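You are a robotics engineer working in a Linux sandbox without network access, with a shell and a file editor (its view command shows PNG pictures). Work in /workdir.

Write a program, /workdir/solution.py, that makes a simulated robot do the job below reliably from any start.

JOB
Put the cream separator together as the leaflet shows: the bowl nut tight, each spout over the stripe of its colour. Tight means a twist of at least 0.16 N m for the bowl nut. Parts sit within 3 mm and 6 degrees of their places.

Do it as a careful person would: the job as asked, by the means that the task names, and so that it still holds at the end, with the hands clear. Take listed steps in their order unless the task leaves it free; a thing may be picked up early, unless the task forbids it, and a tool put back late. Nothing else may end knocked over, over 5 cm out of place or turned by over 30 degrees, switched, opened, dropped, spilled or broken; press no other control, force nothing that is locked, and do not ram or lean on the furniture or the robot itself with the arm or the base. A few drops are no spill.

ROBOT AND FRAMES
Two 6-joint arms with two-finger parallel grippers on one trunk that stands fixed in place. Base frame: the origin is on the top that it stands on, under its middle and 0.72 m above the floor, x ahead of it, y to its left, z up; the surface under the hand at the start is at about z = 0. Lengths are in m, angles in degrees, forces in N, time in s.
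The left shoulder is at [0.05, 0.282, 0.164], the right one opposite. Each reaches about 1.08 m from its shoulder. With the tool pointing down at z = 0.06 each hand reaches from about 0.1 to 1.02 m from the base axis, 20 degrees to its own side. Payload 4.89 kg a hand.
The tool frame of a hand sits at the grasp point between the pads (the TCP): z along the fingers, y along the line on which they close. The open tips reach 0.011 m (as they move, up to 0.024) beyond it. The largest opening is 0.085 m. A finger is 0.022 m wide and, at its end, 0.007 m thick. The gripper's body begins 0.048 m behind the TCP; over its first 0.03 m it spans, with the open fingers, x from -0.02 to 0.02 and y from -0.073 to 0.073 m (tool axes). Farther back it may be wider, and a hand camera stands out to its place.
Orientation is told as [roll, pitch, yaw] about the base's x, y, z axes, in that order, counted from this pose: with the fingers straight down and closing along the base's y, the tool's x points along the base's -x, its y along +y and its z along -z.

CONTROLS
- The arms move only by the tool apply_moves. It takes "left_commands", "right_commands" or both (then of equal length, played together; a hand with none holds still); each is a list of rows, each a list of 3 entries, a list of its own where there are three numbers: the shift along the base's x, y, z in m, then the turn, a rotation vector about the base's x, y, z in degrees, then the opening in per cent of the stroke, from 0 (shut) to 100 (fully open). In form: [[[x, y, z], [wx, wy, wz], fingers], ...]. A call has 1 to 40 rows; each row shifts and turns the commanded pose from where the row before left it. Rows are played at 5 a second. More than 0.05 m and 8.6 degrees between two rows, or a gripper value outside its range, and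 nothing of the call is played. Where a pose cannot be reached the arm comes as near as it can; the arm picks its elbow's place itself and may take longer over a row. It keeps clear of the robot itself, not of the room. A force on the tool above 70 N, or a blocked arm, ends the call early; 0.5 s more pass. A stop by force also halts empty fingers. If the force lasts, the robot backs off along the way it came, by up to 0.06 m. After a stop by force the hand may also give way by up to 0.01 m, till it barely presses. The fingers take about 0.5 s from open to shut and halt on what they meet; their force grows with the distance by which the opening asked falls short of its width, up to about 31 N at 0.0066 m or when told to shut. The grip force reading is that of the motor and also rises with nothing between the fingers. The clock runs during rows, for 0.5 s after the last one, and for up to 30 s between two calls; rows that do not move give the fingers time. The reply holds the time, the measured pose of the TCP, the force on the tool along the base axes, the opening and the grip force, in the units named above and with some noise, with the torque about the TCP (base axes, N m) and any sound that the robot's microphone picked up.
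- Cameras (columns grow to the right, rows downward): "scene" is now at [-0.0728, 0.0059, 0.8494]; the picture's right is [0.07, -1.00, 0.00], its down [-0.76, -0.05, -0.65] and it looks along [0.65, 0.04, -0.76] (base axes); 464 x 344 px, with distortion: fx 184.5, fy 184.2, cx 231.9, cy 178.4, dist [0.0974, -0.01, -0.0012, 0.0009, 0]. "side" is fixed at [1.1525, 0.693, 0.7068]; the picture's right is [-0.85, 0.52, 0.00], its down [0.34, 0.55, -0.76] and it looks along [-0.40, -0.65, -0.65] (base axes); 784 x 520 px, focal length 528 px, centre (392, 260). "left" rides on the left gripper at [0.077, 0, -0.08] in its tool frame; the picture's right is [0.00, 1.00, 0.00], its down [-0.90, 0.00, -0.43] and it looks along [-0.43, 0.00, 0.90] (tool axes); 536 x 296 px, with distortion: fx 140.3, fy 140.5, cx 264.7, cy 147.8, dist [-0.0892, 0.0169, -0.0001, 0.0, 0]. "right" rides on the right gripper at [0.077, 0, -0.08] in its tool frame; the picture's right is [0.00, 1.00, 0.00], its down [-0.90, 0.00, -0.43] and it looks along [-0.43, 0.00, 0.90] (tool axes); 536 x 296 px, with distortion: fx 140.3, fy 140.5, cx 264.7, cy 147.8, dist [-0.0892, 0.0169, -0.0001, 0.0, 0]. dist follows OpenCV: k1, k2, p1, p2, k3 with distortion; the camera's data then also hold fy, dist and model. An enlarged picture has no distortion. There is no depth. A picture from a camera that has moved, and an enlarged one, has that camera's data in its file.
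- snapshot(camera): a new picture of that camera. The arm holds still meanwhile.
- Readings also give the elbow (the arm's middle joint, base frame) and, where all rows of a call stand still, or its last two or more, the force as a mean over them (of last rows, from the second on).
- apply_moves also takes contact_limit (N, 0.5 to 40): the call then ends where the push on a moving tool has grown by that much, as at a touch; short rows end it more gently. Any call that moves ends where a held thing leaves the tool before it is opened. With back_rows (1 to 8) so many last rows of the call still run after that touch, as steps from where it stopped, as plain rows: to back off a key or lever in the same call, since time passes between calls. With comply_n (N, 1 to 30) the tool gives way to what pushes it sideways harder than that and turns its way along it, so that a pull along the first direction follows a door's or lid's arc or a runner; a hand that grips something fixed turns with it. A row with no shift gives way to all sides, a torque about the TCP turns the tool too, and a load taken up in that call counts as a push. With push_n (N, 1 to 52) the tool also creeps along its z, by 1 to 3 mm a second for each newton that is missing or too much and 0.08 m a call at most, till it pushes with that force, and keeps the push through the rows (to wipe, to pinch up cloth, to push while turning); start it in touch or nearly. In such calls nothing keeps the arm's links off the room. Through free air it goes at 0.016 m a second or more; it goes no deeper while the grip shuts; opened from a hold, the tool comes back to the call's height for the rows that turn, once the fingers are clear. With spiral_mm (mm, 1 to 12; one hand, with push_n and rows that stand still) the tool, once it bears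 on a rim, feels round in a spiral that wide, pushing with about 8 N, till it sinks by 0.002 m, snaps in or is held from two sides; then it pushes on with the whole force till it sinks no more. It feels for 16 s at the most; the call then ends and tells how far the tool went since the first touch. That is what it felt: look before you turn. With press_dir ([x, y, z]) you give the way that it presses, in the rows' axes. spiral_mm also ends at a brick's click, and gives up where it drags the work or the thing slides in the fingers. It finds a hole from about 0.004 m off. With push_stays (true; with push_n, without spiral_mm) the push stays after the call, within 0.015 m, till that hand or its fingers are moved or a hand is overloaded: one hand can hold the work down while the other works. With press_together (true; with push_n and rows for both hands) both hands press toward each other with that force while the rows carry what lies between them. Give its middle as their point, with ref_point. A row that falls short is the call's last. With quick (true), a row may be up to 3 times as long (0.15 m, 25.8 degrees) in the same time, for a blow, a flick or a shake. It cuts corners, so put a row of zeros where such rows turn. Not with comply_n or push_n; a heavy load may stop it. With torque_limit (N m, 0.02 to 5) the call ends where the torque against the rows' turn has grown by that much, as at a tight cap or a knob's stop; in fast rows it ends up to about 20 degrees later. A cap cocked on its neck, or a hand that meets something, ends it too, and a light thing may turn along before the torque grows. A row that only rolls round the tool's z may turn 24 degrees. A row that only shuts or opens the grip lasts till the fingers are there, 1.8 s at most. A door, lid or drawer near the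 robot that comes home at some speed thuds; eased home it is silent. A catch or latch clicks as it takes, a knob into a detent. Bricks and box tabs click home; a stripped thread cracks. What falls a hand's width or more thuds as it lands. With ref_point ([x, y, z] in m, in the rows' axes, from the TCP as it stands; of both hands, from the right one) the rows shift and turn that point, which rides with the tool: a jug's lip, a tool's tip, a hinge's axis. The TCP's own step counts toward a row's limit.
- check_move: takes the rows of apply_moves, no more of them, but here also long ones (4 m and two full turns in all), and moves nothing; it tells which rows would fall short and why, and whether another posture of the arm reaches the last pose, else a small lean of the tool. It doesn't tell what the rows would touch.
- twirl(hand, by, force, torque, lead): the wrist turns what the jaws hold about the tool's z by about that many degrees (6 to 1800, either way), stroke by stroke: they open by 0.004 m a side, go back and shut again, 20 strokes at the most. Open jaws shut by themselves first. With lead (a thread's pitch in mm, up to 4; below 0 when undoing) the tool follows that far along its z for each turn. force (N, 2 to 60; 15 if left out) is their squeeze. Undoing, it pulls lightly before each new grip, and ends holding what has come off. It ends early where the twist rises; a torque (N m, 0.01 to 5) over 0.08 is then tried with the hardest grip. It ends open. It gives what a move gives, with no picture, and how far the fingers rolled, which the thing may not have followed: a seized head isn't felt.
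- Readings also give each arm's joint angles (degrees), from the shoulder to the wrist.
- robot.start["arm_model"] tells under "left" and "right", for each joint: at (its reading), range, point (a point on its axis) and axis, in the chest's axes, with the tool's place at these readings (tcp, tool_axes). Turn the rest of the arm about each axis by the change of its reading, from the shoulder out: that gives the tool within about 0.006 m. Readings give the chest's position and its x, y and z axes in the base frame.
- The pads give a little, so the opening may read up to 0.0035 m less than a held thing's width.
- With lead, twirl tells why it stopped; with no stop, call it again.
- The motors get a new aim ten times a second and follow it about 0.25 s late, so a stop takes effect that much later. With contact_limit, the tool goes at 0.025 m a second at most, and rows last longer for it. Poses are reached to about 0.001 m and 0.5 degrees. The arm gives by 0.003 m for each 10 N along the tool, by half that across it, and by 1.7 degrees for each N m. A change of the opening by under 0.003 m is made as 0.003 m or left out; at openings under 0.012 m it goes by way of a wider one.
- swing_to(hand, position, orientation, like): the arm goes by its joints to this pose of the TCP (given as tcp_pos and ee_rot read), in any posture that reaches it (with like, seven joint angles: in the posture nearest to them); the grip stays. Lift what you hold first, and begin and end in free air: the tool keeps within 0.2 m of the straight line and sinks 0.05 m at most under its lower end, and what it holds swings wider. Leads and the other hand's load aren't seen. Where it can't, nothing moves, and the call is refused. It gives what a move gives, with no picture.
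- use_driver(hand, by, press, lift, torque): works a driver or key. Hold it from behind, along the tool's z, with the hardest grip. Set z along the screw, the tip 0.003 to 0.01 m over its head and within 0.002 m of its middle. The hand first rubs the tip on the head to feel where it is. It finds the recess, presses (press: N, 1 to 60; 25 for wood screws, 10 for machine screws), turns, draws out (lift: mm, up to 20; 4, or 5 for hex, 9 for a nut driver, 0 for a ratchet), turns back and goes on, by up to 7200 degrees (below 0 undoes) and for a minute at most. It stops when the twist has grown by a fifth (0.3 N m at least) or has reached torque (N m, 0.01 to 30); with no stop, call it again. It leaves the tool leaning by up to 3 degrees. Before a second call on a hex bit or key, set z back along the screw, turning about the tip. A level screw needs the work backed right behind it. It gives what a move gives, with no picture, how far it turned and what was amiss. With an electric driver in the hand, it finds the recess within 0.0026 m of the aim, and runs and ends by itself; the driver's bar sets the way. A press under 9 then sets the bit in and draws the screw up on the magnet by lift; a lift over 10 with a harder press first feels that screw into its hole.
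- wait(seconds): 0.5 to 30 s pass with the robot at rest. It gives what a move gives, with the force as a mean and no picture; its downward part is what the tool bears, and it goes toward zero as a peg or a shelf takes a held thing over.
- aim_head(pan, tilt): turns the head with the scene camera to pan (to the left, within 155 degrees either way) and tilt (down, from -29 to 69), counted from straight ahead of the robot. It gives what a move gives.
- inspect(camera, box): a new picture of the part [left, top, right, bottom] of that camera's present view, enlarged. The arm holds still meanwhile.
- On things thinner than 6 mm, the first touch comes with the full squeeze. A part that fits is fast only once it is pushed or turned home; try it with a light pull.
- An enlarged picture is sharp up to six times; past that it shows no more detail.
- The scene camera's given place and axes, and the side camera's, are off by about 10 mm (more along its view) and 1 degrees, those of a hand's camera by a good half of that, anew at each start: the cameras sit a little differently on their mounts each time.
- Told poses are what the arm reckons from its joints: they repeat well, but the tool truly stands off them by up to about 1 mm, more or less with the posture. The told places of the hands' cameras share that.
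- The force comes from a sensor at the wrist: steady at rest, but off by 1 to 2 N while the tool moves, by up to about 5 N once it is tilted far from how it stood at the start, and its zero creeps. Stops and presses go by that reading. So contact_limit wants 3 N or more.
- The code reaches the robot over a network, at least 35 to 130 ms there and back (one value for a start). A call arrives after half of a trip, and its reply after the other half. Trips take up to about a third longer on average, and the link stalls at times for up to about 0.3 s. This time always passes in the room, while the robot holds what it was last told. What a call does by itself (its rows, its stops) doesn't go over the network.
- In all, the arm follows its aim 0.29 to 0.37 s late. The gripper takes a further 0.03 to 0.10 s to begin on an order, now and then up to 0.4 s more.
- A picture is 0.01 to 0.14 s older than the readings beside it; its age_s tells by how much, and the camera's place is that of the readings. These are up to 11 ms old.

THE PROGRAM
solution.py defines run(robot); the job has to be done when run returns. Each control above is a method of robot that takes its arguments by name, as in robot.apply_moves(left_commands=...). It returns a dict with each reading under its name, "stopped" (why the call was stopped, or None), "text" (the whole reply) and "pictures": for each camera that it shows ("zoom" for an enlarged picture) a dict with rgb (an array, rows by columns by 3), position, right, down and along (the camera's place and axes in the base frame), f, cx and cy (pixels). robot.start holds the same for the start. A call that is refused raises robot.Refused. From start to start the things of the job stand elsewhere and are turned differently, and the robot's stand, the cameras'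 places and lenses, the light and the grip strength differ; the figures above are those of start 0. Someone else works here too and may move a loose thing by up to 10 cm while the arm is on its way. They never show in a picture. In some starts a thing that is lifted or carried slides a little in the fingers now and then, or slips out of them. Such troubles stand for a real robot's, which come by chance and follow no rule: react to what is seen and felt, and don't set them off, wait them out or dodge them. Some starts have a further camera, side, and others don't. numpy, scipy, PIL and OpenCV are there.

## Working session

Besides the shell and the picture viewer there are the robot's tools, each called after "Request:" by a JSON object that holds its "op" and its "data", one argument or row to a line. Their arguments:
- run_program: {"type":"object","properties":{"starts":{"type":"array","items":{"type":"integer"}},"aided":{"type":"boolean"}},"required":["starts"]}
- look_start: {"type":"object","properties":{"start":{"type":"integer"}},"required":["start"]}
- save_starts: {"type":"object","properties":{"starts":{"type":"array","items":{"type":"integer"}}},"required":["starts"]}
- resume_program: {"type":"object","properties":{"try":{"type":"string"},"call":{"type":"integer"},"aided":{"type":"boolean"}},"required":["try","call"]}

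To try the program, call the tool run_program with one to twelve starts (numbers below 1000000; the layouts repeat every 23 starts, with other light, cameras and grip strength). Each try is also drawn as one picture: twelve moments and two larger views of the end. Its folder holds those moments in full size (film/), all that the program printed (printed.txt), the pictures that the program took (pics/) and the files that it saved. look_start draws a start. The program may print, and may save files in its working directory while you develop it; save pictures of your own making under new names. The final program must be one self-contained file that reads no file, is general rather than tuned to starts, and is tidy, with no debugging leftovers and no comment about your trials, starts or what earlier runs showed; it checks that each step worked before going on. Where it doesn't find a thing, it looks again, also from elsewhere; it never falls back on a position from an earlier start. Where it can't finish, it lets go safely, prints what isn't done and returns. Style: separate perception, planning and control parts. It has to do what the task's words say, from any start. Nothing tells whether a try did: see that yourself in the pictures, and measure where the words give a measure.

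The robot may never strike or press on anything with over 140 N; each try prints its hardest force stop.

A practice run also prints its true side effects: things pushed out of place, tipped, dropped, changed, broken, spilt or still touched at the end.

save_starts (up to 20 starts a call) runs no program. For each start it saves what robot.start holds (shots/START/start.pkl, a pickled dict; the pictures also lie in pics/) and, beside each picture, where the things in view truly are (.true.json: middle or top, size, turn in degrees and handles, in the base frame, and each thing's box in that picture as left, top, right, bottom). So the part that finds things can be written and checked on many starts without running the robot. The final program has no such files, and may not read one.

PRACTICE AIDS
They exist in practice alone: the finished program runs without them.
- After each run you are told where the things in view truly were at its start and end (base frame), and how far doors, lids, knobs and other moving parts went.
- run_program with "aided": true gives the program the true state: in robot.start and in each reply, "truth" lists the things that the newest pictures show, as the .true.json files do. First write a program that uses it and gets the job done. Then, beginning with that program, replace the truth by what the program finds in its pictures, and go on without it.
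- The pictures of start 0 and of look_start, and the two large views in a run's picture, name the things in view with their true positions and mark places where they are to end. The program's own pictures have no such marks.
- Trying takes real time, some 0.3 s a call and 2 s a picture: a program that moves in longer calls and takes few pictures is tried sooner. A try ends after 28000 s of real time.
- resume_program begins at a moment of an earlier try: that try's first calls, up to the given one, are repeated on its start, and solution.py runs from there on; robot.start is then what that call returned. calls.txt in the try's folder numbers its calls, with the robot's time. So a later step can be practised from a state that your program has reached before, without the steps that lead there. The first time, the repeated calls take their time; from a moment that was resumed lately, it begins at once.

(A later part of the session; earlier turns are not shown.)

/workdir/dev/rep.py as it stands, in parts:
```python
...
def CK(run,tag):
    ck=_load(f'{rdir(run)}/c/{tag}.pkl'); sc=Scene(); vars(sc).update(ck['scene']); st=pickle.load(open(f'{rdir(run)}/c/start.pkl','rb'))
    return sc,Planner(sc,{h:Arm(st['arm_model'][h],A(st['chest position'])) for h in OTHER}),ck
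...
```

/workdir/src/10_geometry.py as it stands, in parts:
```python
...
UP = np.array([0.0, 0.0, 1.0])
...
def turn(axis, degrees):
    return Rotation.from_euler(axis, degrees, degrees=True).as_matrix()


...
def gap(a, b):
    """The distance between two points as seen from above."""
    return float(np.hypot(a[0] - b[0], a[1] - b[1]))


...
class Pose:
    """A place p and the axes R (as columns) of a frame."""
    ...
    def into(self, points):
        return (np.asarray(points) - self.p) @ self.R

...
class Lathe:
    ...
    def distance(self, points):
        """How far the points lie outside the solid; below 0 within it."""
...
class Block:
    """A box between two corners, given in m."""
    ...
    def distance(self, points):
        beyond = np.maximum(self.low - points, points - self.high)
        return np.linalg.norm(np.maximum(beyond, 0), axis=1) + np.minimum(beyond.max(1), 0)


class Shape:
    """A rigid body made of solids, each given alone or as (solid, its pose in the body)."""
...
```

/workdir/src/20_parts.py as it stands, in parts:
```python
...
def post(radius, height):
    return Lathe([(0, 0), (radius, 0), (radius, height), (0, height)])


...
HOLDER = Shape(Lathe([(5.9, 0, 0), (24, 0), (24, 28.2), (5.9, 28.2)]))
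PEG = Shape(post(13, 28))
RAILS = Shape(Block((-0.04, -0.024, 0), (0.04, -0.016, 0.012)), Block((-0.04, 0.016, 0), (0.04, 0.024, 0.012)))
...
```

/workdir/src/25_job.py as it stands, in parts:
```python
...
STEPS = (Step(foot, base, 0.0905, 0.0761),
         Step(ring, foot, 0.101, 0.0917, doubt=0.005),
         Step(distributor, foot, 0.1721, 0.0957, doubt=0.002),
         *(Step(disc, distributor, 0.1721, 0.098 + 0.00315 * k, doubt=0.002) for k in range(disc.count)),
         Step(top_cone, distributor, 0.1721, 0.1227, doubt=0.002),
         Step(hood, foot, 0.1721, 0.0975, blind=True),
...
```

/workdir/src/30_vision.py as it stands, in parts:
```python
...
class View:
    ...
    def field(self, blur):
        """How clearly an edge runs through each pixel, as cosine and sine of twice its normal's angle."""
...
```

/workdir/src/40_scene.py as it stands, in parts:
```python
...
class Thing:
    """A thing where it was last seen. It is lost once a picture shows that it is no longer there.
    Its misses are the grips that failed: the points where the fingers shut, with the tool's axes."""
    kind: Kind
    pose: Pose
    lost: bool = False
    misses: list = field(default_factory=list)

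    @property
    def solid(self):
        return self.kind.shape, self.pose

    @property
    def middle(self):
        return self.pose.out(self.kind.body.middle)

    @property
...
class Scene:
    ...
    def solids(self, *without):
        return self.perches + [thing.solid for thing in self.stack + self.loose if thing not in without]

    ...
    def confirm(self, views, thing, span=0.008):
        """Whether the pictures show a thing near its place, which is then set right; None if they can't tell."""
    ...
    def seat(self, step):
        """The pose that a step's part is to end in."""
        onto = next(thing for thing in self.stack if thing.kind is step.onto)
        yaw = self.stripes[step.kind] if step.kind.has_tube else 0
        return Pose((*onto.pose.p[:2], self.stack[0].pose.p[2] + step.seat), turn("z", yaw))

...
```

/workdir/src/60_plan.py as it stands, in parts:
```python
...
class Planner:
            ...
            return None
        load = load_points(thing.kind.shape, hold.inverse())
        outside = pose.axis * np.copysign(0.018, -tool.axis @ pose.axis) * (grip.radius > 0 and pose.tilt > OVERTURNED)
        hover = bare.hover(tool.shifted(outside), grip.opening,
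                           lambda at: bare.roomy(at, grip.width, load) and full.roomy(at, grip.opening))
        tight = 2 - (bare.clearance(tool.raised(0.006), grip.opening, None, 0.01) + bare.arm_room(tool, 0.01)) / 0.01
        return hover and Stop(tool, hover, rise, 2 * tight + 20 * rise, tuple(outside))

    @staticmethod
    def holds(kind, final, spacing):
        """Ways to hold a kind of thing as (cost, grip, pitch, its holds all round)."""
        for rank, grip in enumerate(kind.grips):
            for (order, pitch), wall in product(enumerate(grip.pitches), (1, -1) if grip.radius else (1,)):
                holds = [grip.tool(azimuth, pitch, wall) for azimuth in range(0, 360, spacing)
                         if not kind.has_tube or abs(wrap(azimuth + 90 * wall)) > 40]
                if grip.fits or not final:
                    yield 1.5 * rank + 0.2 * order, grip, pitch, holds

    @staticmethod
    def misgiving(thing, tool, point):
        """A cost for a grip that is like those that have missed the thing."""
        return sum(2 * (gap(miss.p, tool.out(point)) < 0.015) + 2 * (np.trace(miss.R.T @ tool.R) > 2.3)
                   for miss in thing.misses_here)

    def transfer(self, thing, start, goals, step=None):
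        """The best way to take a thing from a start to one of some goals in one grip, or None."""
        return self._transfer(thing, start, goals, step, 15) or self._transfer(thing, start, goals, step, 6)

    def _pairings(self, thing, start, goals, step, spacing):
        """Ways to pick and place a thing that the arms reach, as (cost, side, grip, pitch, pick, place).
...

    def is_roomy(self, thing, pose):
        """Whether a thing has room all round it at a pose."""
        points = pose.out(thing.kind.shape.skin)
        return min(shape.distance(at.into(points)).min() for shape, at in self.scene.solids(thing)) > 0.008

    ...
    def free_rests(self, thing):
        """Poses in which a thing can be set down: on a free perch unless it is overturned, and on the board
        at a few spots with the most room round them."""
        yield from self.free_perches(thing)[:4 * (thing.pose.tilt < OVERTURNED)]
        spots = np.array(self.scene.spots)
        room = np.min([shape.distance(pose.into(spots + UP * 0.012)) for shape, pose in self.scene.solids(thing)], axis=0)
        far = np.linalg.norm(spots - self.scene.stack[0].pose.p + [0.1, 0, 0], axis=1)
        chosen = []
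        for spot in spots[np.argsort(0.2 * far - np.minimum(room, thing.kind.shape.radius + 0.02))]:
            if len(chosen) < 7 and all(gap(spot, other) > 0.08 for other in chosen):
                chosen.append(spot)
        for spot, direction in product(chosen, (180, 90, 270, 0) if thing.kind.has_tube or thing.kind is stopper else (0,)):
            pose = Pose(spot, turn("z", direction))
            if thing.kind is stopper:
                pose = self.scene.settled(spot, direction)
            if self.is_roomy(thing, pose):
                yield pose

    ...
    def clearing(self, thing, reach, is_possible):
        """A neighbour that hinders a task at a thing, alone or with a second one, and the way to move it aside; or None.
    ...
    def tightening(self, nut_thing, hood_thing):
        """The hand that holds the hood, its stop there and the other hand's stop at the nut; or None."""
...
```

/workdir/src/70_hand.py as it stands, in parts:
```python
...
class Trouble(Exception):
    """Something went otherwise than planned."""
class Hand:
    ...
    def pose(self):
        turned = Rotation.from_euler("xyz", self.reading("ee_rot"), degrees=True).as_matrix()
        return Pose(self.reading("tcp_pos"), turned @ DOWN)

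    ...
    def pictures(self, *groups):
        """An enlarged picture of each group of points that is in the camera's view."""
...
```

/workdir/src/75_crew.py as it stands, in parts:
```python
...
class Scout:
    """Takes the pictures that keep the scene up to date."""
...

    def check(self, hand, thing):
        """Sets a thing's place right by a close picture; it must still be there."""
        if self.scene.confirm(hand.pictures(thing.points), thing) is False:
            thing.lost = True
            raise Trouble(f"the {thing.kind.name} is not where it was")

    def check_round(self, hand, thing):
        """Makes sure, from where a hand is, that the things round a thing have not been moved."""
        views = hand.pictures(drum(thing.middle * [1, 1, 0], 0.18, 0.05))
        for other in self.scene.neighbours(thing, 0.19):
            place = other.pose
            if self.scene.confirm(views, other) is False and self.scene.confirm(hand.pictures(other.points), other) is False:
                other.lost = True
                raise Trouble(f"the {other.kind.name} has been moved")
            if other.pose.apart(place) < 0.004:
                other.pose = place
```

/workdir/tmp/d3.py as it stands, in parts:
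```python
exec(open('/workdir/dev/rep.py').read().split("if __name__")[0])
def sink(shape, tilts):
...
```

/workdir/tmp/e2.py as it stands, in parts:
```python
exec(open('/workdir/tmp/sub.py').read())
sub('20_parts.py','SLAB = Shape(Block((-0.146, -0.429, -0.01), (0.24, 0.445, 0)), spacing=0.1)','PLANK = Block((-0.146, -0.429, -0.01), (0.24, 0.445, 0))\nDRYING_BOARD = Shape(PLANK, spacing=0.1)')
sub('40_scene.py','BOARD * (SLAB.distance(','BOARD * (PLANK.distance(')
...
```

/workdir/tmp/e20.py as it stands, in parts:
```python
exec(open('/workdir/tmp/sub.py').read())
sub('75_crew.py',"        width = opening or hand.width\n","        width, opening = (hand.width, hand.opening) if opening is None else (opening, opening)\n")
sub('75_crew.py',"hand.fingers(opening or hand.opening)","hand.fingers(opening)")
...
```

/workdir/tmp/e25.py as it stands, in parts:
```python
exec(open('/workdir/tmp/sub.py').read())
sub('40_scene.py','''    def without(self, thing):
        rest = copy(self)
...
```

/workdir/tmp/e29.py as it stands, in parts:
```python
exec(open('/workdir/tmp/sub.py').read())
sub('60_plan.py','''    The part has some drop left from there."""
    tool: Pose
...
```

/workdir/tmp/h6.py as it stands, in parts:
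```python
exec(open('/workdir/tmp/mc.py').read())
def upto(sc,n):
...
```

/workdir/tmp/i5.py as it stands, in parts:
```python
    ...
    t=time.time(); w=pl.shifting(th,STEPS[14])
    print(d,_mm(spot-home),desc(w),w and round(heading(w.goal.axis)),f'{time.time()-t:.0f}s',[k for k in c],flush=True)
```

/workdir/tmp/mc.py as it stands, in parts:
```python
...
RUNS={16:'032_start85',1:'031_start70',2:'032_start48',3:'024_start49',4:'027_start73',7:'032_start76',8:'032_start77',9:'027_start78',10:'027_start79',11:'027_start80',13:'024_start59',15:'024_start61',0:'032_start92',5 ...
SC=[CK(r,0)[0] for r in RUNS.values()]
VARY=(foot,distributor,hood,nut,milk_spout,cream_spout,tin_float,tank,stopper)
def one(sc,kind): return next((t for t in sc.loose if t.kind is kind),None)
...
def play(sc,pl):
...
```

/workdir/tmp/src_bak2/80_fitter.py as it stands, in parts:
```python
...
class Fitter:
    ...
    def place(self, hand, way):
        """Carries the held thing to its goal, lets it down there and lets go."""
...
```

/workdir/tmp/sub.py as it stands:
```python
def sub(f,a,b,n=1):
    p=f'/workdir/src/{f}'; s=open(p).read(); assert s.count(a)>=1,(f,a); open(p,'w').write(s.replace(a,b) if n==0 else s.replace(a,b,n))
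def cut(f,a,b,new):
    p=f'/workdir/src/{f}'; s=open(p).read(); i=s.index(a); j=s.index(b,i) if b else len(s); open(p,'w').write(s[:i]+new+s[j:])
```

View /workdir/tmp/b.png

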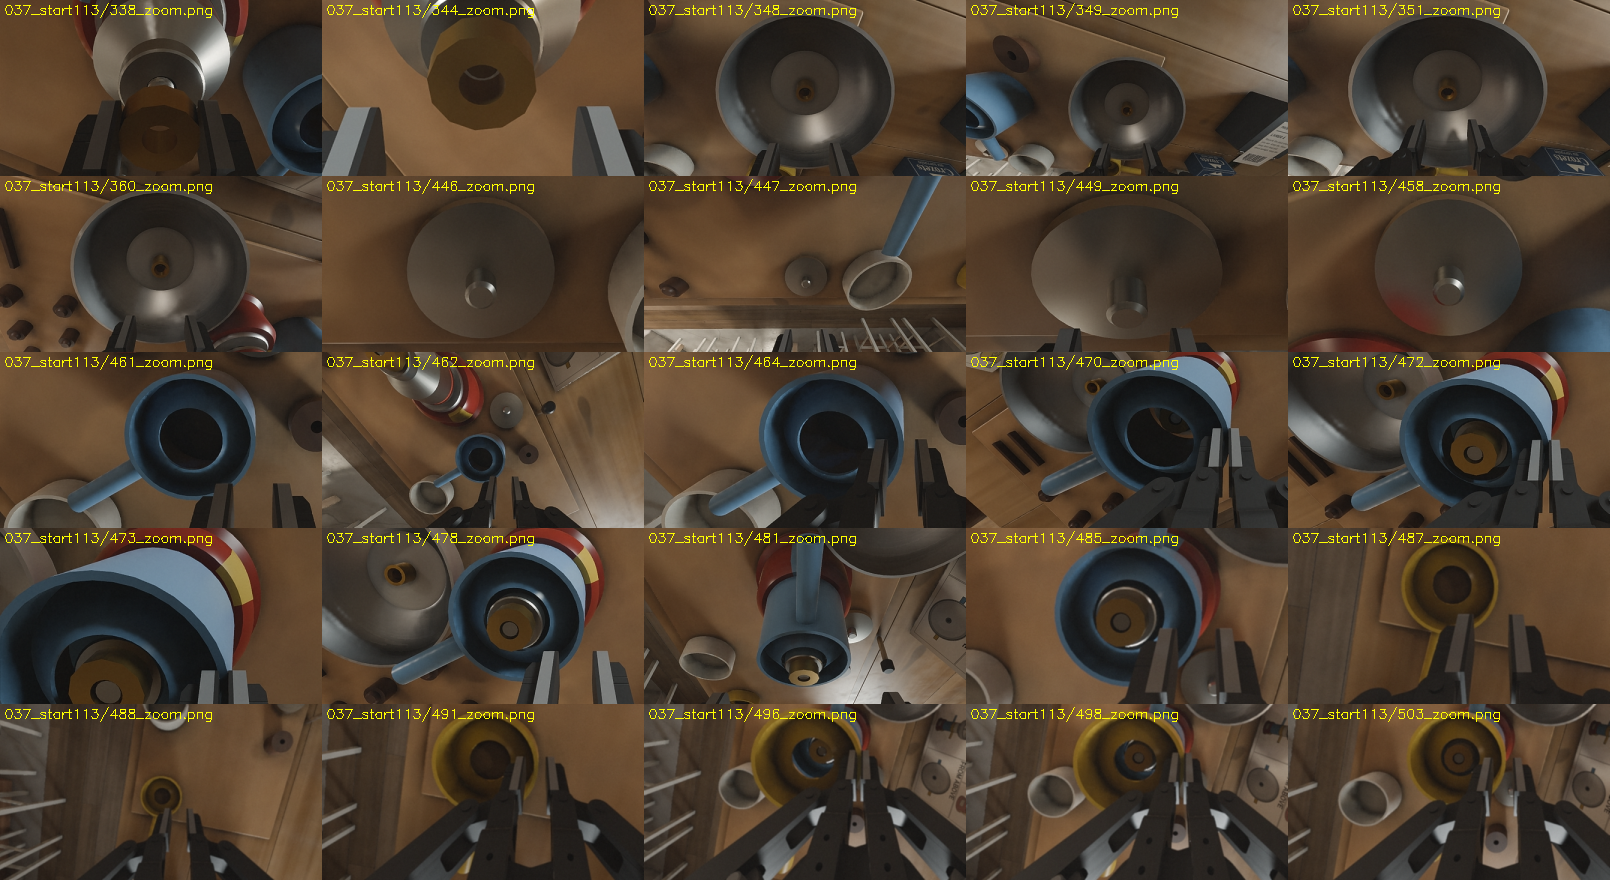

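View /workdir/tmp/c.png

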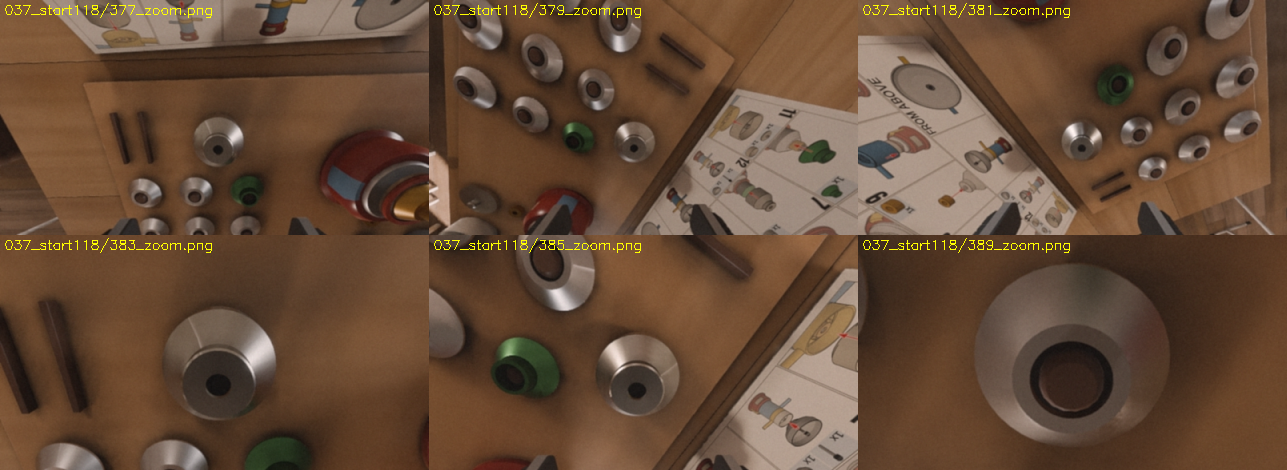

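```bash
cd /workdir; cat > tmp/e30.py <<'E'
exec(open('/workdir/tmp/sub.py').read())
sub('40_scene.py','''    Its misses are the grips that failed: the points where the fingers shut, with the tool's axes."""''',
'''    Its misses are the grips that failed: the points where the fingers shut, with the tool's axes.
    Its alarms are the places at which a picture did not show it, each with the place of the hand that looked."""''')
sub('40_scene.py','''    misses: list = field(default_factory=list)
''','''    misses: list = field(default_factory=list)
    alarms: list = field(default_factory=list)
''')
sub('75_crew.py','''    def check(self, hand, thing):
        """Sets a thing's place right by a close picture; it must still be there."""
        if self.scene.confirm(hand.pictures(thing.points), thing) is False:
            thing.lost = True
            raise Trouble(f"the {thing.kind.name} is not where it was")
''','''    @staticmethod
    def miss(hand, thing):
        """Takes a thing that a hand does not see for lost, unless it has been missed from there before
        and was then found at the same place."""
        if not any(gap(thing.middle, place) < 0.004 and gap(hand.pose.p, lookout) < 0.02 for place, lookout in thing.alarms):
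            thing.alarms.append((thing.middle, hand.pose.p))
            thing.lost = True
            raise Trouble(f"the {thing.kind.name} is not where it was")

    def check(self, hand, thing):
        """Sets a thing's place right by a close picture; it must still be there."""
        if self.scene.confirm(hand.pictures(thing.points), thing) is False:
            self.miss(hand, thing)
''')
sub('75_crew.py','''                other.lost = True
                raise Trouble(f"the {other.kind.name} has been moved")
''','''                self.miss(hand, other)
''')
sub('20_parts.py','PEG = Shape(post(13, 28))','UNDER_TUBE = Shape(Block((0.04, -0.0094, 0), (0.1175, 0.0094, 0.2)), spacing=0.1)\nPEG = Shape(post(13, 28))')
sub('60_plan.py','''    def is_roomy(self, thing, pose):''','''    def crowding(self, thing):
        """The solids that a thing is set down clear of; it could not be lifted from under a spout's tube."""
        stand = self.scene.stack[0].pose
        return self.scene.solids(thing) + [(UNDER_TUBE, Pose(stand.p, turn("z", yaw))) for yaw in self.scene.stripes.values()]

    def is_roomy(self, thing, pose):''')
sub('60_plan.py','for shape, at in self.scene.solids(thing)) > 0.008','for shape, at in self.crowding(thing)) > 0.008')
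sub('60_plan.py','for shape, pose in self.scene.solids(thing)], axis=0)','for shape, pose in self.crowding(thing)], axis=0)')
E
cat > tmp/j1.py <<'E'
exec(open('/workdir/tmp/mc.py').read().replace("SC=[CK(r,0)[0] for r in RUNS.values()]","SC=[]"))
def lift_gap(sc,th):
    sp=[(s.kind.shape,sc.seat(s)) for s in STEPS[14:16]]
    return [round(1000*min(sh.distance(p.into(th.points+UP*z)).min() for z in np.arange(0,.2,.005)),1) for sh,p in sp]
run=sys.argv[1]
sc,pl,ck=CK(run,18); th=one(sc,tank); print('as run: tank',_mm(th.pose.p),'gap to blue, yellow on lifting',lift_gap(sc,th),flush=True)
if len(sys.argv)>2:
    sc,pl,ck=CK(run,'14t'); hood_thing,nut_thing=sc.stack[-2:]; t=time.time()
    th,way=pl.clearing(hood_thing,.6,lambda then: then.tightening(nut_thing,hood_thing)); th.pose=way.goal
    print('new:',th.kind.name,_mm(th.pose.p),lift_gap(sc,th),f'{time.time()-t:.0f}s',flush=True)
    print(play(sc,pl),f'{time.time()-t:.0f}s')
E
python3 tmp/e30.py; (timeout 100 python3 tmp/j1.py 034_start21 1 > tmp/o1.txt 2>&1 & timeout 100 python3 tmp/j1.py 034_start44 1 > tmp/o2.txt 2>&1; wait); cat tmp/o1.txt tmp/o2.txt; grep "==== 18" -A16 runs/034_start21/dev.txt | cut -c1-150
```

```text
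as run: tank (680.4,-359.4,9.2) gap to blue, yellow on lifting [np.float64(-1.4), np.float64(33.6)]
Traceback (most recent call last):
  File "/workdir/tmp/j1.py", line 10, in <module>
    print('new:',th.kind.name,_mm(th.pose.p),lift_gap(sc,th),f'{time.time()-t:.0f}s',flush=True)
                                             ~~~~~~~~^^^^^^^
  File "/workdir/tmp/j1.py", line 3, in lift_gap
    sp=[(s.kind.shape,sc.seat(s)) for s in STEPS[14:16]]
                      ~~~~~~~^^^
  File "/workdir/src/40_scene.py", line 375, in seat
    onto = next(thing for thing in self.stack if thing.kind is step.onto)
StopIteration
as run: tank (681.0,-357.5,9.1) gap to blue, yellow on lifting [np.float64(-1.5), np.float64(31.9)]
Traceback (most recent call last):
  File "/workdir/tmp/j1.py", line 10, in <module>
    print('new:',th.kind.name,_mm(th.pose.p),lift_gap(sc,th),f'{time.time()-t:.0f}s',flush=True)
                                             ~~~~~~~~^^^^^^^
  File "/workdir/tmp/j1.py", line 3, in lift_gap
    sp=[(s.kind.shape,sc.seat(s)) for s in STEPS[14:16]]
                      ~~~~~~~^^^
  File "/workdir/src/40_scene.py", line 375, in seat
    onto = next(thing for thing in self.stack if thing.kind is step.onto)
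StopIteration
 478  889.7 ==== 18 fitting the milk tank
 478  889.7 fitting stopper left [-45.  45.  -0.]>[-45.  45.   0.] from (613.7,-78.4,0.0) t0>0 drop 0.000 c0.0,0.0 [0.8s]
 478  889.7 fitting milk tank right [ 0.  0. -0.]>[ 0. -0.  0.] from (680.4,-359.4,9.2) t0>0 drop 0.000 c0.0,0.0 [0.3s]
 479  892.2     r 1 (770.9,-211.8,288.0) [ 0.  -0.  -0.1] w40.3 F[0.3, -0.2, -0.2] Mz0.0 
 480  893.3     r 2 (771.0,-210.6,314.7) [ 0.  -0.  -0.1] w40.3 F[0.4, 0.3, -0.1] Mz0.02 
 481  893.3   L178 sight_stack STACK s0.61 n1905 d(-0.0,0.1,-0.8) a0.0 tilt0.0
 482  896.4     r 9 (679.7,-359.3,176.3) [ 0.  -0.   0.1] w40.3 F[0.0, -0.5, 0.4] Mz0.02 
 483  896.4   L179 confirm TANK s0.85 n607 d(0.3,-0.2,0.1) a0.0 tilt0.0 | true(0.3,-0.4,0.4) tilt 0
 485  900.2     r 14c (681.3,-359.5,122.6) [ 0.  -0.   0.1] w40.3 F[0.2, 0.0, 0.8] Mz0.03 
 486  900.2   L180 confirm TANK s0.82 n529 d(-0.2,0.0,-0.4) a0.0 tilt0.0 | true(0.5,-0.4,0.8) tilt 0
 487  904.3     r 16c (679.2,-359.6,47.8) [ 0.  -0.   0.1] w40.3 F[0.7, -0.7, 0.9] Mz0.03 
 488  905.4     r 1 (679.7,-359.8,48.1) [ 0.1 -0.1 -0.2] w22.7 F[0.6, -0.5, 0.9] Mz0.02 
 489  907.8     r 8 (679.4,-359.7,175.7) [ 0.1 -0.1 -0.2] w22.7 F[0.2, -0.4, -2.9] Mz0.01 
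 490  910.9     r 10 (770.7,-210.1,297.2) [0.  0.1 0. ] w22.7 F[-0.1, -0.3, -2.5] Mz0.01 
 491  910.9   L181 find_held TANK s0.73 n306 d(1.3,0.4,-0.0) a0.1 tilt0.2 | true(-0.0,-1.2,0.7) tilt 0
 492  913.3     r 7c (769.4,-211.8,277.1) [0.  0.1 0. ] w22.7 F[0.6, -0.2, -1.7] Mz0.02 
 493  913.3   L182 find_held TANK s0.74 n313 d(0.0,0.1,0.3) a0.0 tilt0.2 | true(0.3,-0.7,0.5) tilt 0
```

```bash
cd /workdir && cat tmp/j1.py && ls && ls tmp | head -100
```

```text
exec(open('/workdir/tmp/mc.py').read().replace("SC=[CK(r,0)[0] for r in RUNS.values()]","SC=[]"))
def lift_gap(sc,th):
    sp=[(s.kind.shape,sc.seat(s)) for s in STEPS[14:16]]
    return [round(1000*min(sh.distance(p.into(th.points+UP*z)).min() for z in np.arange(0,.2,.005)),1) for sh,p in sp]
run=sys.argv[1]
sc,pl,ck=CK(run,18); th=one(sc,tank); print('as run: tank',_mm(th.pose.p),'gap to blue, yellow on lifting',lift_gap(sc,th),flush=True)
if len(sys.argv)>2:
    sc,pl,ck=CK(run,'14t'); hood_thing,nut_thing=sc.stack[-2:]; t=time.time()
    th,way=pl.clearing(hood_thing,.6,lambda then: then.tightening(nut_thing,hood_thing)); th.pose=way.goal
    print('new:',th.kind.name,_mm(th.pose.p),lift_gap(sc,th),f'{time.time()-t:.0f}s',flush=True)
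    print(play(sc,pl),f'{time.time()-t:.0f}s')
build.py
dev
m.py
pics
runs
shots
solution.py
src
start0
tmp
a.png
b.png
c.png
cand13.pkl
cand2.pkl
d0.py
d1.py
d2.py
d3.py
d4.py
d5.py
d6.py
d7.py
d8.py
d9.py
dr_105_0.pkl
dr_48_0.pkl
dr_48_1.pkl
dr_48_10.pkl
dr_48_2.pkl
dr_48_3.pkl
dr_48_4.pkl
dr_48_5.pkl
dr_48_6.pkl
dr_48_7.pkl
dr_48_8.pkl
dr_48_9.pkl
dr_49_0.pkl
dr_49_1.pkl
dr_49_10.pkl
dr_49_11.pkl
dr_49_13.pkl
dr_49_2.pkl
dr_49_3.pkl
dr_49_4.pkl
dr_49_5.pkl
dr_49_6.pkl
dr_49_7.pkl
dr_49_8.pkl
dr_49_9.pkl
dr_50_0.pkl
dr_50_1.pkl
dr_50_10.pkl
dr_50_11.pkl
dr_50_12.pkl
dr_50_13.pkl
dr_50_2.pkl
dr_50_3.pkl
dr_50_4.pkl
dr_50_5.pkl
dr_50_6.pkl
dr_50_7.pkl
dr_50_8.pkl
dr_50_9.pkl
dr_55_0.pkl
dr_55_1.pkl
dr_55_10.pkl
dr_55_11.pkl
dr_55_12.pkl
dr_55_13.pkl
dr_55_2.pkl
dr_55_3.pkl
dr_55_4.pkl
dr_55_5.pkl
dr_55_6.pkl
dr_55_7.pkl
dr_55_8.pkl
dr_55_9.pkl
dr_59_0.pkl
dr_59_1.pkl
dr_59_10.pkl
dr_59_2.pkl
dr_59_3.pkl
dr_59_4.pkl
dr_59_5.pkl
dr_59_6.pkl
dr_59_7.pkl
dr_59_8.pkl
dr_59_9.pkl
dr_63_0.pkl
dr_63_1.pkl
dr_63_10.pkl
dr_63_11.pkl
dr_63_12.pkl
dr_63_2.pkl
dr_63_3.pkl
dr_63_4.pkl
dr_63_5.pkl
dr_63_6.pkl
dr_63_7.pkl
dr_63_8.pkl
dr_63_9.pkl
e1.py
e2.py
e20.py
e21.py
e22.py
e23.py
e24.py
e25.py
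```

```bash
cd /workdir && diff -ru tmp/src_bak10 src | head -200; cat build.py
```

```text
diff -ru tmp/src_bak10/20_parts.py src/20_parts.py
--- tmp/src_bak10/20_parts.py	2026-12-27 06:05:33.739761887 +0000
+++ src/20_parts.py	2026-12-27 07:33:45.618979606 +0000
@@ -64,6 +64,7 @@
 PLANK = Block((-0.146, -0.429, -0.01), (0.24, 0.445, 0))
 DRYING_BOARD = Shape(PLANK, spacing=0.1)
 HOLDER = Shape(Lathe([(5.9, 0, 0), (24, 0), (24, 28.2), (5.9, 28.2)]))
+UNDER_TUBE = Shape(Block((0.04, -0.0094, 0), (0.1175, 0.0094, 0.2)), spacing=0.1)
 PEG = Shape(post(13, 28))
 RAILS = Shape(Block((-0.04, -0.024, 0), (0.04, -0.016, 0.012)), Block((-0.04, 0.016, 0), (0.04, 0.024, 0.012)))
 EASEL_LEAN, EASEL_DEPTH = 29.3, 0.195
diff -ru tmp/src_bak10/40_scene.py src/40_scene.py
--- tmp/src_bak10/40_scene.py	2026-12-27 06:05:33.740060797 +0000
+++ src/40_scene.py	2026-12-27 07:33:45.618563236 +0000
@@ -10,11 +10,13 @@
 @dataclass(eq=False)
 class Thing:
     """A thing where it was last seen. It is lost once a picture shows that it is no longer there.
-    Its misses are the grips that failed: the points where the fingers shut, with the tool's axes."""
+    Its misses are the grips that failed: the points where the fingers shut, with the tool's axes.
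+    Its alarms are the places at which a picture did not show it, each with the place of the hand that looked."""
     kind: Kind
     pose: Pose
     lost: bool = False
     misses: list = field(default_factory=list)
+    alarms: list = field(default_factory=list)
 
     @property
     def solid(self):
diff -ru tmp/src_bak10/60_plan.py src/60_plan.py
--- tmp/src_bak10/60_plan.py	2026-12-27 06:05:33.740128657 +0000
+++ src/60_plan.py	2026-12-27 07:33:45.619205456 +0000
@@ -131,10 +131,15 @@
                                     step, pick.cost + self.arms[side].strain(pick.tool))
         return None
 
+    def crowding(self, thing):
+        """The solids that a thing is set down clear of; it could not be lifted from under a spout's tube."""
+        stand = self.scene.stack[0].pose
+        return self.scene.solids(thing) + [(UNDER_TUBE, Pose(stand.p, turn("z", yaw))) for yaw in self.scene.stripes.values()]
+
     def is_roomy(self, thing, pose):
         """Whether a thing has room all round it at a pose."""
         points = pose.out(thing.kind.shape.skin)
-        return min(shape.distance(at.into(points)).min() for shape, at in self.scene.solids(thing)) > 0.008
+        return min(shape.distance(at.into(points)).min() for shape, at in self.crowding(thing)) > 0.008
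 
     def free_perches(self, thing):
         """The poses of a thing on the free perches of its kind, the nearest first."""
@@ -147,7 +152,7 @@
         at a few spots with the most room round them."""
         yield from self.free_perches(thing)[:4 * (thing.pose.tilt < OVERTURNED)]
         spots = np.array(self.scene.spots)
-        room = np.min([shape.distance(pose.into(spots + UP * 0.012)) for shape, pose in self.scene.solids(thing)], axis=0)
+        room = np.min([shape.distance(pose.into(spots + UP * 0.012)) for shape, pose in self.crowding(thing)], axis=0)
         far = np.linalg.norm(spots - self.scene.stack[0].pose.p + [0.1, 0, 0], axis=1)
         chosen = []
         for spot in spots[np.argsort(0.2 * far - np.minimum(room, thing.kind.shape.radius + 0.02))]:
diff -ru tmp/src_bak10/75_crew.py src/75_crew.py
--- tmp/src_bak10/75_crew.py	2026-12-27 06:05:33.740189577 +0000
+++ src/75_crew.py	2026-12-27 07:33:45.618826186 +0000
@@ -205,11 +205,19 @@
                 self.find(thing)
         return False
 
+    @staticmethod
+    def miss(hand, thing):
+        """Takes a thing that a hand does not see for lost, unless it has been missed from there before
+        and was then found at the same place."""
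+        if not any(gap(thing.middle, place) < 0.004 and gap(hand.pose.p, lookout) < 0.02 for place, lookout in thing.alarms):
+            thing.alarms.append((thing.middle, hand.pose.p))
+            thing.lost = True
+            raise Trouble(f"the {thing.kind.name} is not where it was")
+
     def check(self, hand, thing):
         """Sets a thing's place right by a close picture; it must still be there."""
         if self.scene.confirm(hand.pictures(thing.points), thing) is False:
-            thing.lost = True
-            raise Trouble(f"the {thing.kind.name} is not where it was")
+            self.miss(hand, thing)
 
     def check_round(self, hand, thing):
         """Makes sure, from where a hand is, that the things round a thing have not been moved."""
@@ -217,7 +225,6 @@
         for other in self.scene.neighbours(thing, 0.19):
             place = other.pose
             if self.scene.confirm(views, other) is False and self.scene.confirm(hand.pictures(other.points), other) is False:
-                other.lost = True
-                raise Trouble(f"the {other.kind.name} has been moved")
+                self.miss(hand, other)
             if other.pose.apart(place) < 0.004:
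                 other.pose = place
"usage: build.py [final] [resume=runs/NNN_startS:TAG] [stop=N] [exp=file]"
import glob,sys,re
opt=dict(a.split('=') if '=' in a else (a,1) for a in sys.argv[1:])
txt='\n\n'.join(open(f).read().strip('\n')+'\n' for f in sorted(glob.glob('/workdir/src/*.py')))
if 'final' not in opt:
    res=None
    if 'resume' in opt:
        d,tag=opt['resume'].split(':'); res=f'/workdir/{d}/c/{tag}.pkl'
        print([l for l in open(f'/workdir/{d}/dev.txt') if f'==== {tag} ' in l])
    txt+=f"\nRESUME={res!r}; STOP_AT={opt.get('stop')}; EXPERIMENT={('/workdir/'+opt['exp']) if 'exp' in opt else None!r}\n"+open('/workdir/dev/tail.py').read()
compile(txt,'solution.py','exec'); open('/workdir/solution.py','w').write(txt); print(len(txt.split('\n')),'lines')
```

```bash
cd /workdir && nproc && cat > tmp/j2.py <<'EOF'
exec(open('/workdir/tmp/mc.py').read().replace("SC=[CK(r,0)[0] for r in RUNS.values()]","SC=[]").split("if __name__")[0])
run=sys.argv[1]
sc0,_,_=CK(run,18); SP=[(s.kind.shape,sc0.seat(s)) for s in STEPS[14:16]]
def lift_gap(th):
    return [round(1000*min(sh.distance(p.into(th.points+UP*z)).min() for z in np.arange(0,.2,.005)),1) for sh,p in SP]
print('as run',_mm(one(sc0,tank).pose.p),lift_gap(one(sc0,tank)),flush=True)
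sc,pl,ck=CK(run,'14t'); hood_thing,nut_thing=sc.stack[-2:]; t=time.time()
th,way=pl.clearing(hood_thing,.6,lambda then: then.tightening(nut_thing,hood_thing)); th.pose=way.goal
print('new:',th.kind.name,_mm(th.pose.p),lift_gap(th),f'{time.time()-t:.0f}s',flush=True)
print(play(sc,pl),f'{time.time()-t:.0f}s')
EOF
cat tmp/mc.py | head -70
export OMP_NUM_THREADS=1 OPENBLAS_NUM_THREADS=1
(timeout 90 python3 tmp/j2.py 034_start21 > tmp/j2_21.txt 2>&1 &) ; (timeout 90 python3 tmp/j2.py 034_start44 > tmp/j2_44.txt 2>&1 &) ; sleep 1
```

```text
2
"planning-only play-through of made-up layouts: mc.py FIRST LAST STEP"
exec(open('/workdir/dev/rep.py').read())
import os, types, contextlib
RUNS={16:'032_start85',1:'031_start70',2:'032_start48',3:'024_start49',4:'027_start73',7:'032_start76',8:'032_start77',9:'027_start78',10:'027_start79',11:'027_start80',13:'024_start59',15:'024_start61',0:'032_start92',5:'031_start74',14:'027_start83',18:'027_start87',17:'032_start86',19:'032_start88'}
SC=[CK(r,0)[0] for r in RUNS.values()]
VARY=(foot,distributor,hood,nut,milk_spout,cream_spout,tin_float,tank,stopper)
def one(sc,kind): return next((t for t in sc.loose if t.kind is kind),None)
def layout(seed):
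    rng=np.random.default_rng(seed); run=list(RUNS.values())[rng.integers(len(RUNS))]; sc,pl,ck=CK(run,0); b=sc.stack[0].pose.p*[1,1,0]
    sc.centre=sc.stack[0].pose.p
    sc.loose=[t for t in sc.loose if t.kind not in VARY]
    for kind in VARY:
        for k in range(300):
            o=SC[rng.integers(len(SC))]; t=one(o,kind)
            if not t: continue
            jit=level(rng.uniform(0,360))*rng.uniform(0,.03)*(rng.random()<.35 or kind in (nut,stopper,tank) or k>20)
            m=(t.middle-o.stack[0].pose.p+b+jit)*[1,1,0]
            if kind is stopper: pose=Pose(m+UP*sc.ground(m[None])[0]) if rng.random()<.15 else sc.settled(m,rng.uniform(0,360))
            else: pose=Pose(m+UP*BOARD,turn('z',(t.pose.yaw if rng.random()<.7 else rng.uniform(0,360))*kind.has_tube))
            new=Thing(kind,pose)
            if min(sh.distance(p.into(new.points)).min() for sh,p in sc.solids()+[(LEAFLET_ROOM,sc.furniture[LEAFLET_ROOM])])>.003 and (kind is stopper or sc.ground(m[None])[0]): break
        sc.loose.append(new)
    return run,sc,pl
def desc(p):
    a,b=tool_angles(p.pick.tool.R),tool_angles(p.place.tool.R); return f'{p.side[0]} y{a[0]:.0f}>{b[0]:.0f} p{a[1]:.0f}'
def play(sc,pl):
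    out=[]; job=object.__new__(Job); job.scene=sc; job.tight=False; N=types.SimpleNamespace
    def move(th,way):
        if way.step: sc.loose.remove(th); th.pose=sc.seat(way.step); sc.stack.append(th)
        else: th.pose=squared(th.kind,way.goal); out.append(f'[{len(sc.stack)-1}: {th.kind.name.split()[0]} {desc(way)}]')
    def tighten(n,*a): n.pose=n.pose.raised(-NUT_RUN)
    job.crew=N(planner=pl); job.scout=N(recover=lambda s:False); job.fitter=N(move=move,tighten=tighten,let_go=lambda:None)
    def insist(task,action):
        for k in range(8):
            if action(): return
        raise Trouble('loops')
    job.insist=insist
    try: job.assemble(); return 'ok',out
    except Trouble as e: return f'FAIL at {len(sc.stack)-1} {STEPS[len(sc.stack)-1].kind.name}: {e}',out
if sys.argv[0].endswith('mc.py'):
    for seed in range(*map(int,sys.argv[1:4])):
        run,sc,pl=layout(seed); t=time.process_time()
        try: res,out=play(sc,pl)
        except Exception: res,out='CRASH '+traceback.format_exc()[-400:],[]
        print(seed,run,np.round(sc.stack[0].pose.p[:2],2),res,' '.join(out),f'{time.process_time()-t:.0f}s',flush=True)
```

```bash
cd /workdir && cat > tmp/k1.py <<'EOF'
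import glob,types,sys
txt='\n\n'.join(open(f).read().strip('\n')+'\n' for f in sorted(glob.glob('/workdir/src/*.py')))
m=types.ModuleType('sol'); sys.modules['sol']=m; exec(compile(txt,'sol','exec'),m.__dict__)
import numpy as np
kind=m.STEPS[5].kind
th=m.Thing(kind,m.Pose(np.array([.5,.1,0.]),np.eye(3)))
hand=types.SimpleNamespace(pose=m.Pose(np.array([.5,.2,.2]),np.eye(3)))
def t(label):
    th.lost=False
    try: m.Scout.miss(hand,th); print(label,'-> passes',th.lost)
    except m.Trouble as e: print(label,'-> Trouble:',e,th.lost)
t('first miss'); t('same place, same view')
th.pose=m.Pose(np.array([.53,.1,0.]),np.eye(3)); t('moved')
hand.pose=m.Pose(np.array([.4,.2,.2]),np.eye(3)); t('other view')
EOF
timeout 60 python3 tmp/k1.py; grep -n "Thing(\|replace(" src/*.py; grep -n "stripes" src/*.py; sleep 20; cat tmp/j2_21.txt tmp/j2_44.txt
```

```text
first miss -> Trouble: the cone disc is not where it was True
same place, same view -> passes False
moved -> Trouble: the cone disc is not where it was True
other view -> Trouble: the cone disc is not where it was True
src/40_scene.py:242:        for rough in sweep(views, kind.body, [waiting], region, kind.count + 5, lambda pose: self.is_free(Thing(kind, pose))):
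src/40_scene.py:251:            thing = Thing(kind, found.pose)
src/40_scene.py:271:        return rated(views, kind, replace(found, pose=squared(kind, found.pose)), others)
src/40_scene.py:276:            return self.is_open(Thing(thing.kind, pose), thing)
src/40_scene.py:279:            there = replace(thing, pose=found.pose)
src/40_scene.py:295:            self.stack = [Thing(base, Pose((*best.pose.p[:2], BOARD)))]
src/40_scene.py:391:            later.stack.append(Thing(earlier.kind, later.seat(earlier)))
src/60_plan.py:147:        rests = [rest for rest in rests if self.scene.is_free(Thing(thing.kind, rest), thing)]
src/60_plan.py:216:            return way and replace(way, step=step, turns_over=True)
src/60_plan.py:235:        scene, moved = self.scene.without(thing), Thing(thing.kind, thing.pose)
src/60_plan.py:255:                    way = self.scene.is_free(Thing(first.kind, rest), first) and self.resting(first, first.pose, rest)
src/60_plan.py:267:                return replace(way, place=place, goal=goal)
src/60_plan.py:274:        return self.placing(thing, replace(way, step=None), hover, [*origin, *self.free_rests(thing)])
src/75_crew.py:160:        thing = Thing(kind, self.scene.board, lost=True)
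src/80_fitter.py:188:            way = replace(way, grip=grip, point=grip.point(0), hold=hold, start=self.scene.seat(way.step))
src/40_scene.py:143:def find_stripes(views, stand, solids):
src/40_scene.py:186:        self.board, self.spots, self.stripes, self.centre = None, [], None, np.zeros(3)
src/40_scene.py:376:        yaw = self.stripes[step.kind] if step.kind.has_tube else 0
src/60_plan.py:137:        return self.scene.solids(thing) + [(UNDER_TUBE, Pose(stand.p, turn("z", yaw))) for yaw in self.scene.stripes.values()]
src/75_crew.py:112:        """Finds the furniture, the stand with its stripes, and the parts."""
src/75_crew.py:139:        scene.stripes = find_stripes(close, scene.stack[0].pose, scene.solids())
src/75_crew.py:141:            if not scene.stripes:
src/75_crew.py:143:                scene.stripes = find_stripes(close, scene.stack[0].pose, scene.solids())
src/75_crew.py:144:        if not scene.stripes:
src/75_crew.py:145:            raise Trouble("the stripes on the stand cannot be made out")
as run (680.4,-359.4,9.2) [np.float64(-1.4), np.float64(33.6)]
new: milk tank (680.7,-391.0,10.0) [np.float64(10.4), np.float64(61.1)] 6s
as run (681.0,-357.5,9.1) [np.float64(-1.5), np.float64(31.9)]
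new: milk tank (680.9,-418.8,10.0) [np.float64(29.6), np.float64(86.3)] 6s
```

```bash
cd /workdir && sed -n 108,175p src/75_crew.py; grep -n "is_roomy\|free_rests\|crowding" src/*.py; head -20 dev/rep.py; ls -t tmp/*.txt tmp/*.log 2>/dev/null | head; sleep 15; cat tmp/j2_21.txt tmp/j2_44.txt
```

```text
        hand.mount, stand.pose = calibrate(views, BASE, stand.pose, hand.mount)
        return views

    def take_stock(self):
        """Finds the furniture, the stand with its stripes, and the parts."""
        scene, hands = self.scene, self.crew.hands
        for hand in hands.values():
            hand.unfold()
            hand.rise(0.39 - hand.pose.p[2])
        dasher_views, leaflet_views = self.find_furniture()
        views = {side: [] for side in OTHER}
        for offset in (0.0, 0.05):
            views = {side: views[side] + more for side, more in self.survey(offset).items()}
            if scene.mark_stand(views["left"] + views["right"], TABLE):
                break
        else:
            raise Trouble("the stand is not in sight")
        close = []
        for hand in hands.values():
            close += self.calibrate(hand)
            scene.centre += scene.stack[0].pose.p / len(hands)
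        for side, group in (*views.items(), ("right", dasher_views + leaflet_views)):
            for view in group:
                view.mount(hands[side].mount)
        scene.mark_dasher(dasher_views, BY_SHOULDER)
        scene.mark_leaflet(leaflet_views)
        views = views["left"] + views["right"]
        scene.add_waiting(views, ON_BOARD, TABLE)
        scene.mark_board(views)
        for kind in filter(scene.lacks, (*ON_BOARD, stopper)):
            self.discover(kind, views, Block(scene.board.p + PLANK.low - [0.09, 0, 0], scene.board.p + PLANK.high))
        scene.stripes = find_stripes(close, scene.stack[0].pose, scene.solids())
        for turned in (60, -60, 150):
            if not scene.stripes:
                close += self.views_of(scene.stack[0].points, scene.stack[0].middle, 0.2, turned)
                scene.stripes = find_stripes(close, scene.stack[0].pose, scene.solids())
        if not scene.stripes:
            raise Trouble("the stripes on the stand cannot be made out")

    def single_out(self, thing, views, region):
        """Whether a close look at one of its likeliest places in a region shows a lost thing."""
        for guess in self.scene.strays(views, thing, region)[:3]:
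            middle = guess.pose.out(thing.kind.body.middle)
            close = self.views_round(square(middle, thing.kind.shape.radius + 0.012), 0.19, (0, 120))
            for found in self.scene.strays(close + views, thing, square(middle, 0.02))[:1]:
                if found.support > 1.5 * SEEN and found.count > 3 * ENOUGH_EDGE:
                    thing.pose, thing.lost = found.pose, False
                    return True
        return False

    def discover(self, kind, views, region):
        """Looks in a region for a thing that has not been seen yet."""
        thing = Thing(kind, self.scene.board, lost=True)
        if self.single_out(thing, views, region):
            self.scene.add(thing)

    def find(self, thing):
        """Looks for a lost thing: round its last place from several sides, then all over the table."""
        near = square(thing.middle, 0.14)
        if gap(thing.middle, self.scene.stack[0].middle) > 0.06:
            thing.pose = thing.pose.raised(BOARD - thing.points[:, 2].min())
        views = self.views_round(near, 0.28, (0, 120, -120))
        if len(thing.misses_here) > 1 or not self.single_out(thing, views, near):
            self.single_out(thing, sum(self.survey().values(), views), TABLE)
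        for other in self.scene.neighbours(thing, 0.12):
            other.lost = self.scene.confirm(views, other) is False

    def is_seated(self, thing, step, hand=None):
src/60_plan.py:134:    def crowding(self, thing):
src/60_plan.py:139:    def is_roomy(self, thing, pose):
src/60_plan.py:142:        return min(shape.distance(at.into(points)).min() for shape, at in self.crowding(thing)) > 0.008
src/60_plan.py:150:    def free_rests(self, thing):
src/60_plan.py:155:        room = np.min([shape.distance(pose.into(spots + UP * 0.012)) for shape, pose in self.crowding(thing)], axis=0)
src/60_plan.py:165:            if self.is_roomy(thing, pose):
src/60_plan.py:190:        for rest in self.free_rests(thing):
src/60_plan.py:204:        for rest, direction in product(self.free_rests(thing), (180, 270, 90)):
src/60_plan.py:206:            way = self.is_roomy(thing, there) and self.transfer(thing, thing.pose, [there])
src/60_plan.py:239:        for moved.pose in self.free_rests(thing):
src/60_plan.py:274:        return self.placing(thing, replace(way, step=None), hover, [*origin, *self.free_rests(thing)])
"offline replay helpers: L(run,n) loads a logged locate call; show(run,[n...]) draws them to tmp/a.png"
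exec(open('/workdir/dev/off.py').read())
RESUME=STOP_AT=EXPERIMENT=None
exec(open('/workdir/dev/tail.py').read())
def rdir(run): return glob.glob(f'/workdir/runs/{run}')[0]
def L(run,n): return _load(f'{rdir(run)}/l/{n}.pkl')
def CK(run,tag):
    ck=_load(f'{rdir(run)}/c/{tag}.pkl'); sc=Scene(); vars(sc).update(ck['scene']); st=pickle.load(open(f'{rdir(run)}/c/start.pkl','rb'))
    return sc,Planner(sc,{h:Arm(st['arm_model'][h],A(st['chest position'])) for h in OTHER}),ck
def grid(ims,cols,out='/workdir/tmp/a.png'):
    ims=[cv2.resize(i,ims[0].shape[1::-1]) for i in ims]; ims+=[ims[0]*0]*(-len(ims)%cols)
    cv2.imwrite(out,np.vstack([np.hstack(ims[i:i+cols]) for i in range(0,len(ims),cols)]))
def show(items,cols=3,sc=1,last=False):
    ims=[]
    for run,n in items:
        r=L(run,n)
        if r[0]=='search': ims+=[draw(v,[r[3].solid],f'{n} search',sc) for v in r[1][:3]]; continue
        who,views,shape,poses,a,k,f=r
        for v in (views[-1:] if last else views):
            im=lab(cv2.resize(v.rgb.astype(np.uint8),None,fx=sc,fy=sc,interpolation=cv2.INTER_CUBIC),f'{n} {who} {_name(shape)} {f.support:.2f}',.75)
tmp/j2_21.txt
tmp/j2_44.txt
tmp/o1.txt
tmp/o2.txt
tmp/mc0.txt
tmp/mc1.txt
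tmp/o0.txt
tmp/u4_0.txt
as run (680.4,-359.4,9.2) [np.float64(-1.4), np.float64(33.6)]
new: milk tank (680.7,-391.0,10.0) [np.float64(10.4), np.float64(61.1)] 6s
('ok', ['[14: float r y30>-15 p20]']) 23s
as run (681.0,-357.5,9.1) [np.float64(-1.5), np.float64(31.9)]
new: milk tank (680.9,-418.8,10.0) [np.float64(29.6), np.float64(86.3)] 6s
('ok', ['[14: float r y30>-15 p20]']) 22s
```

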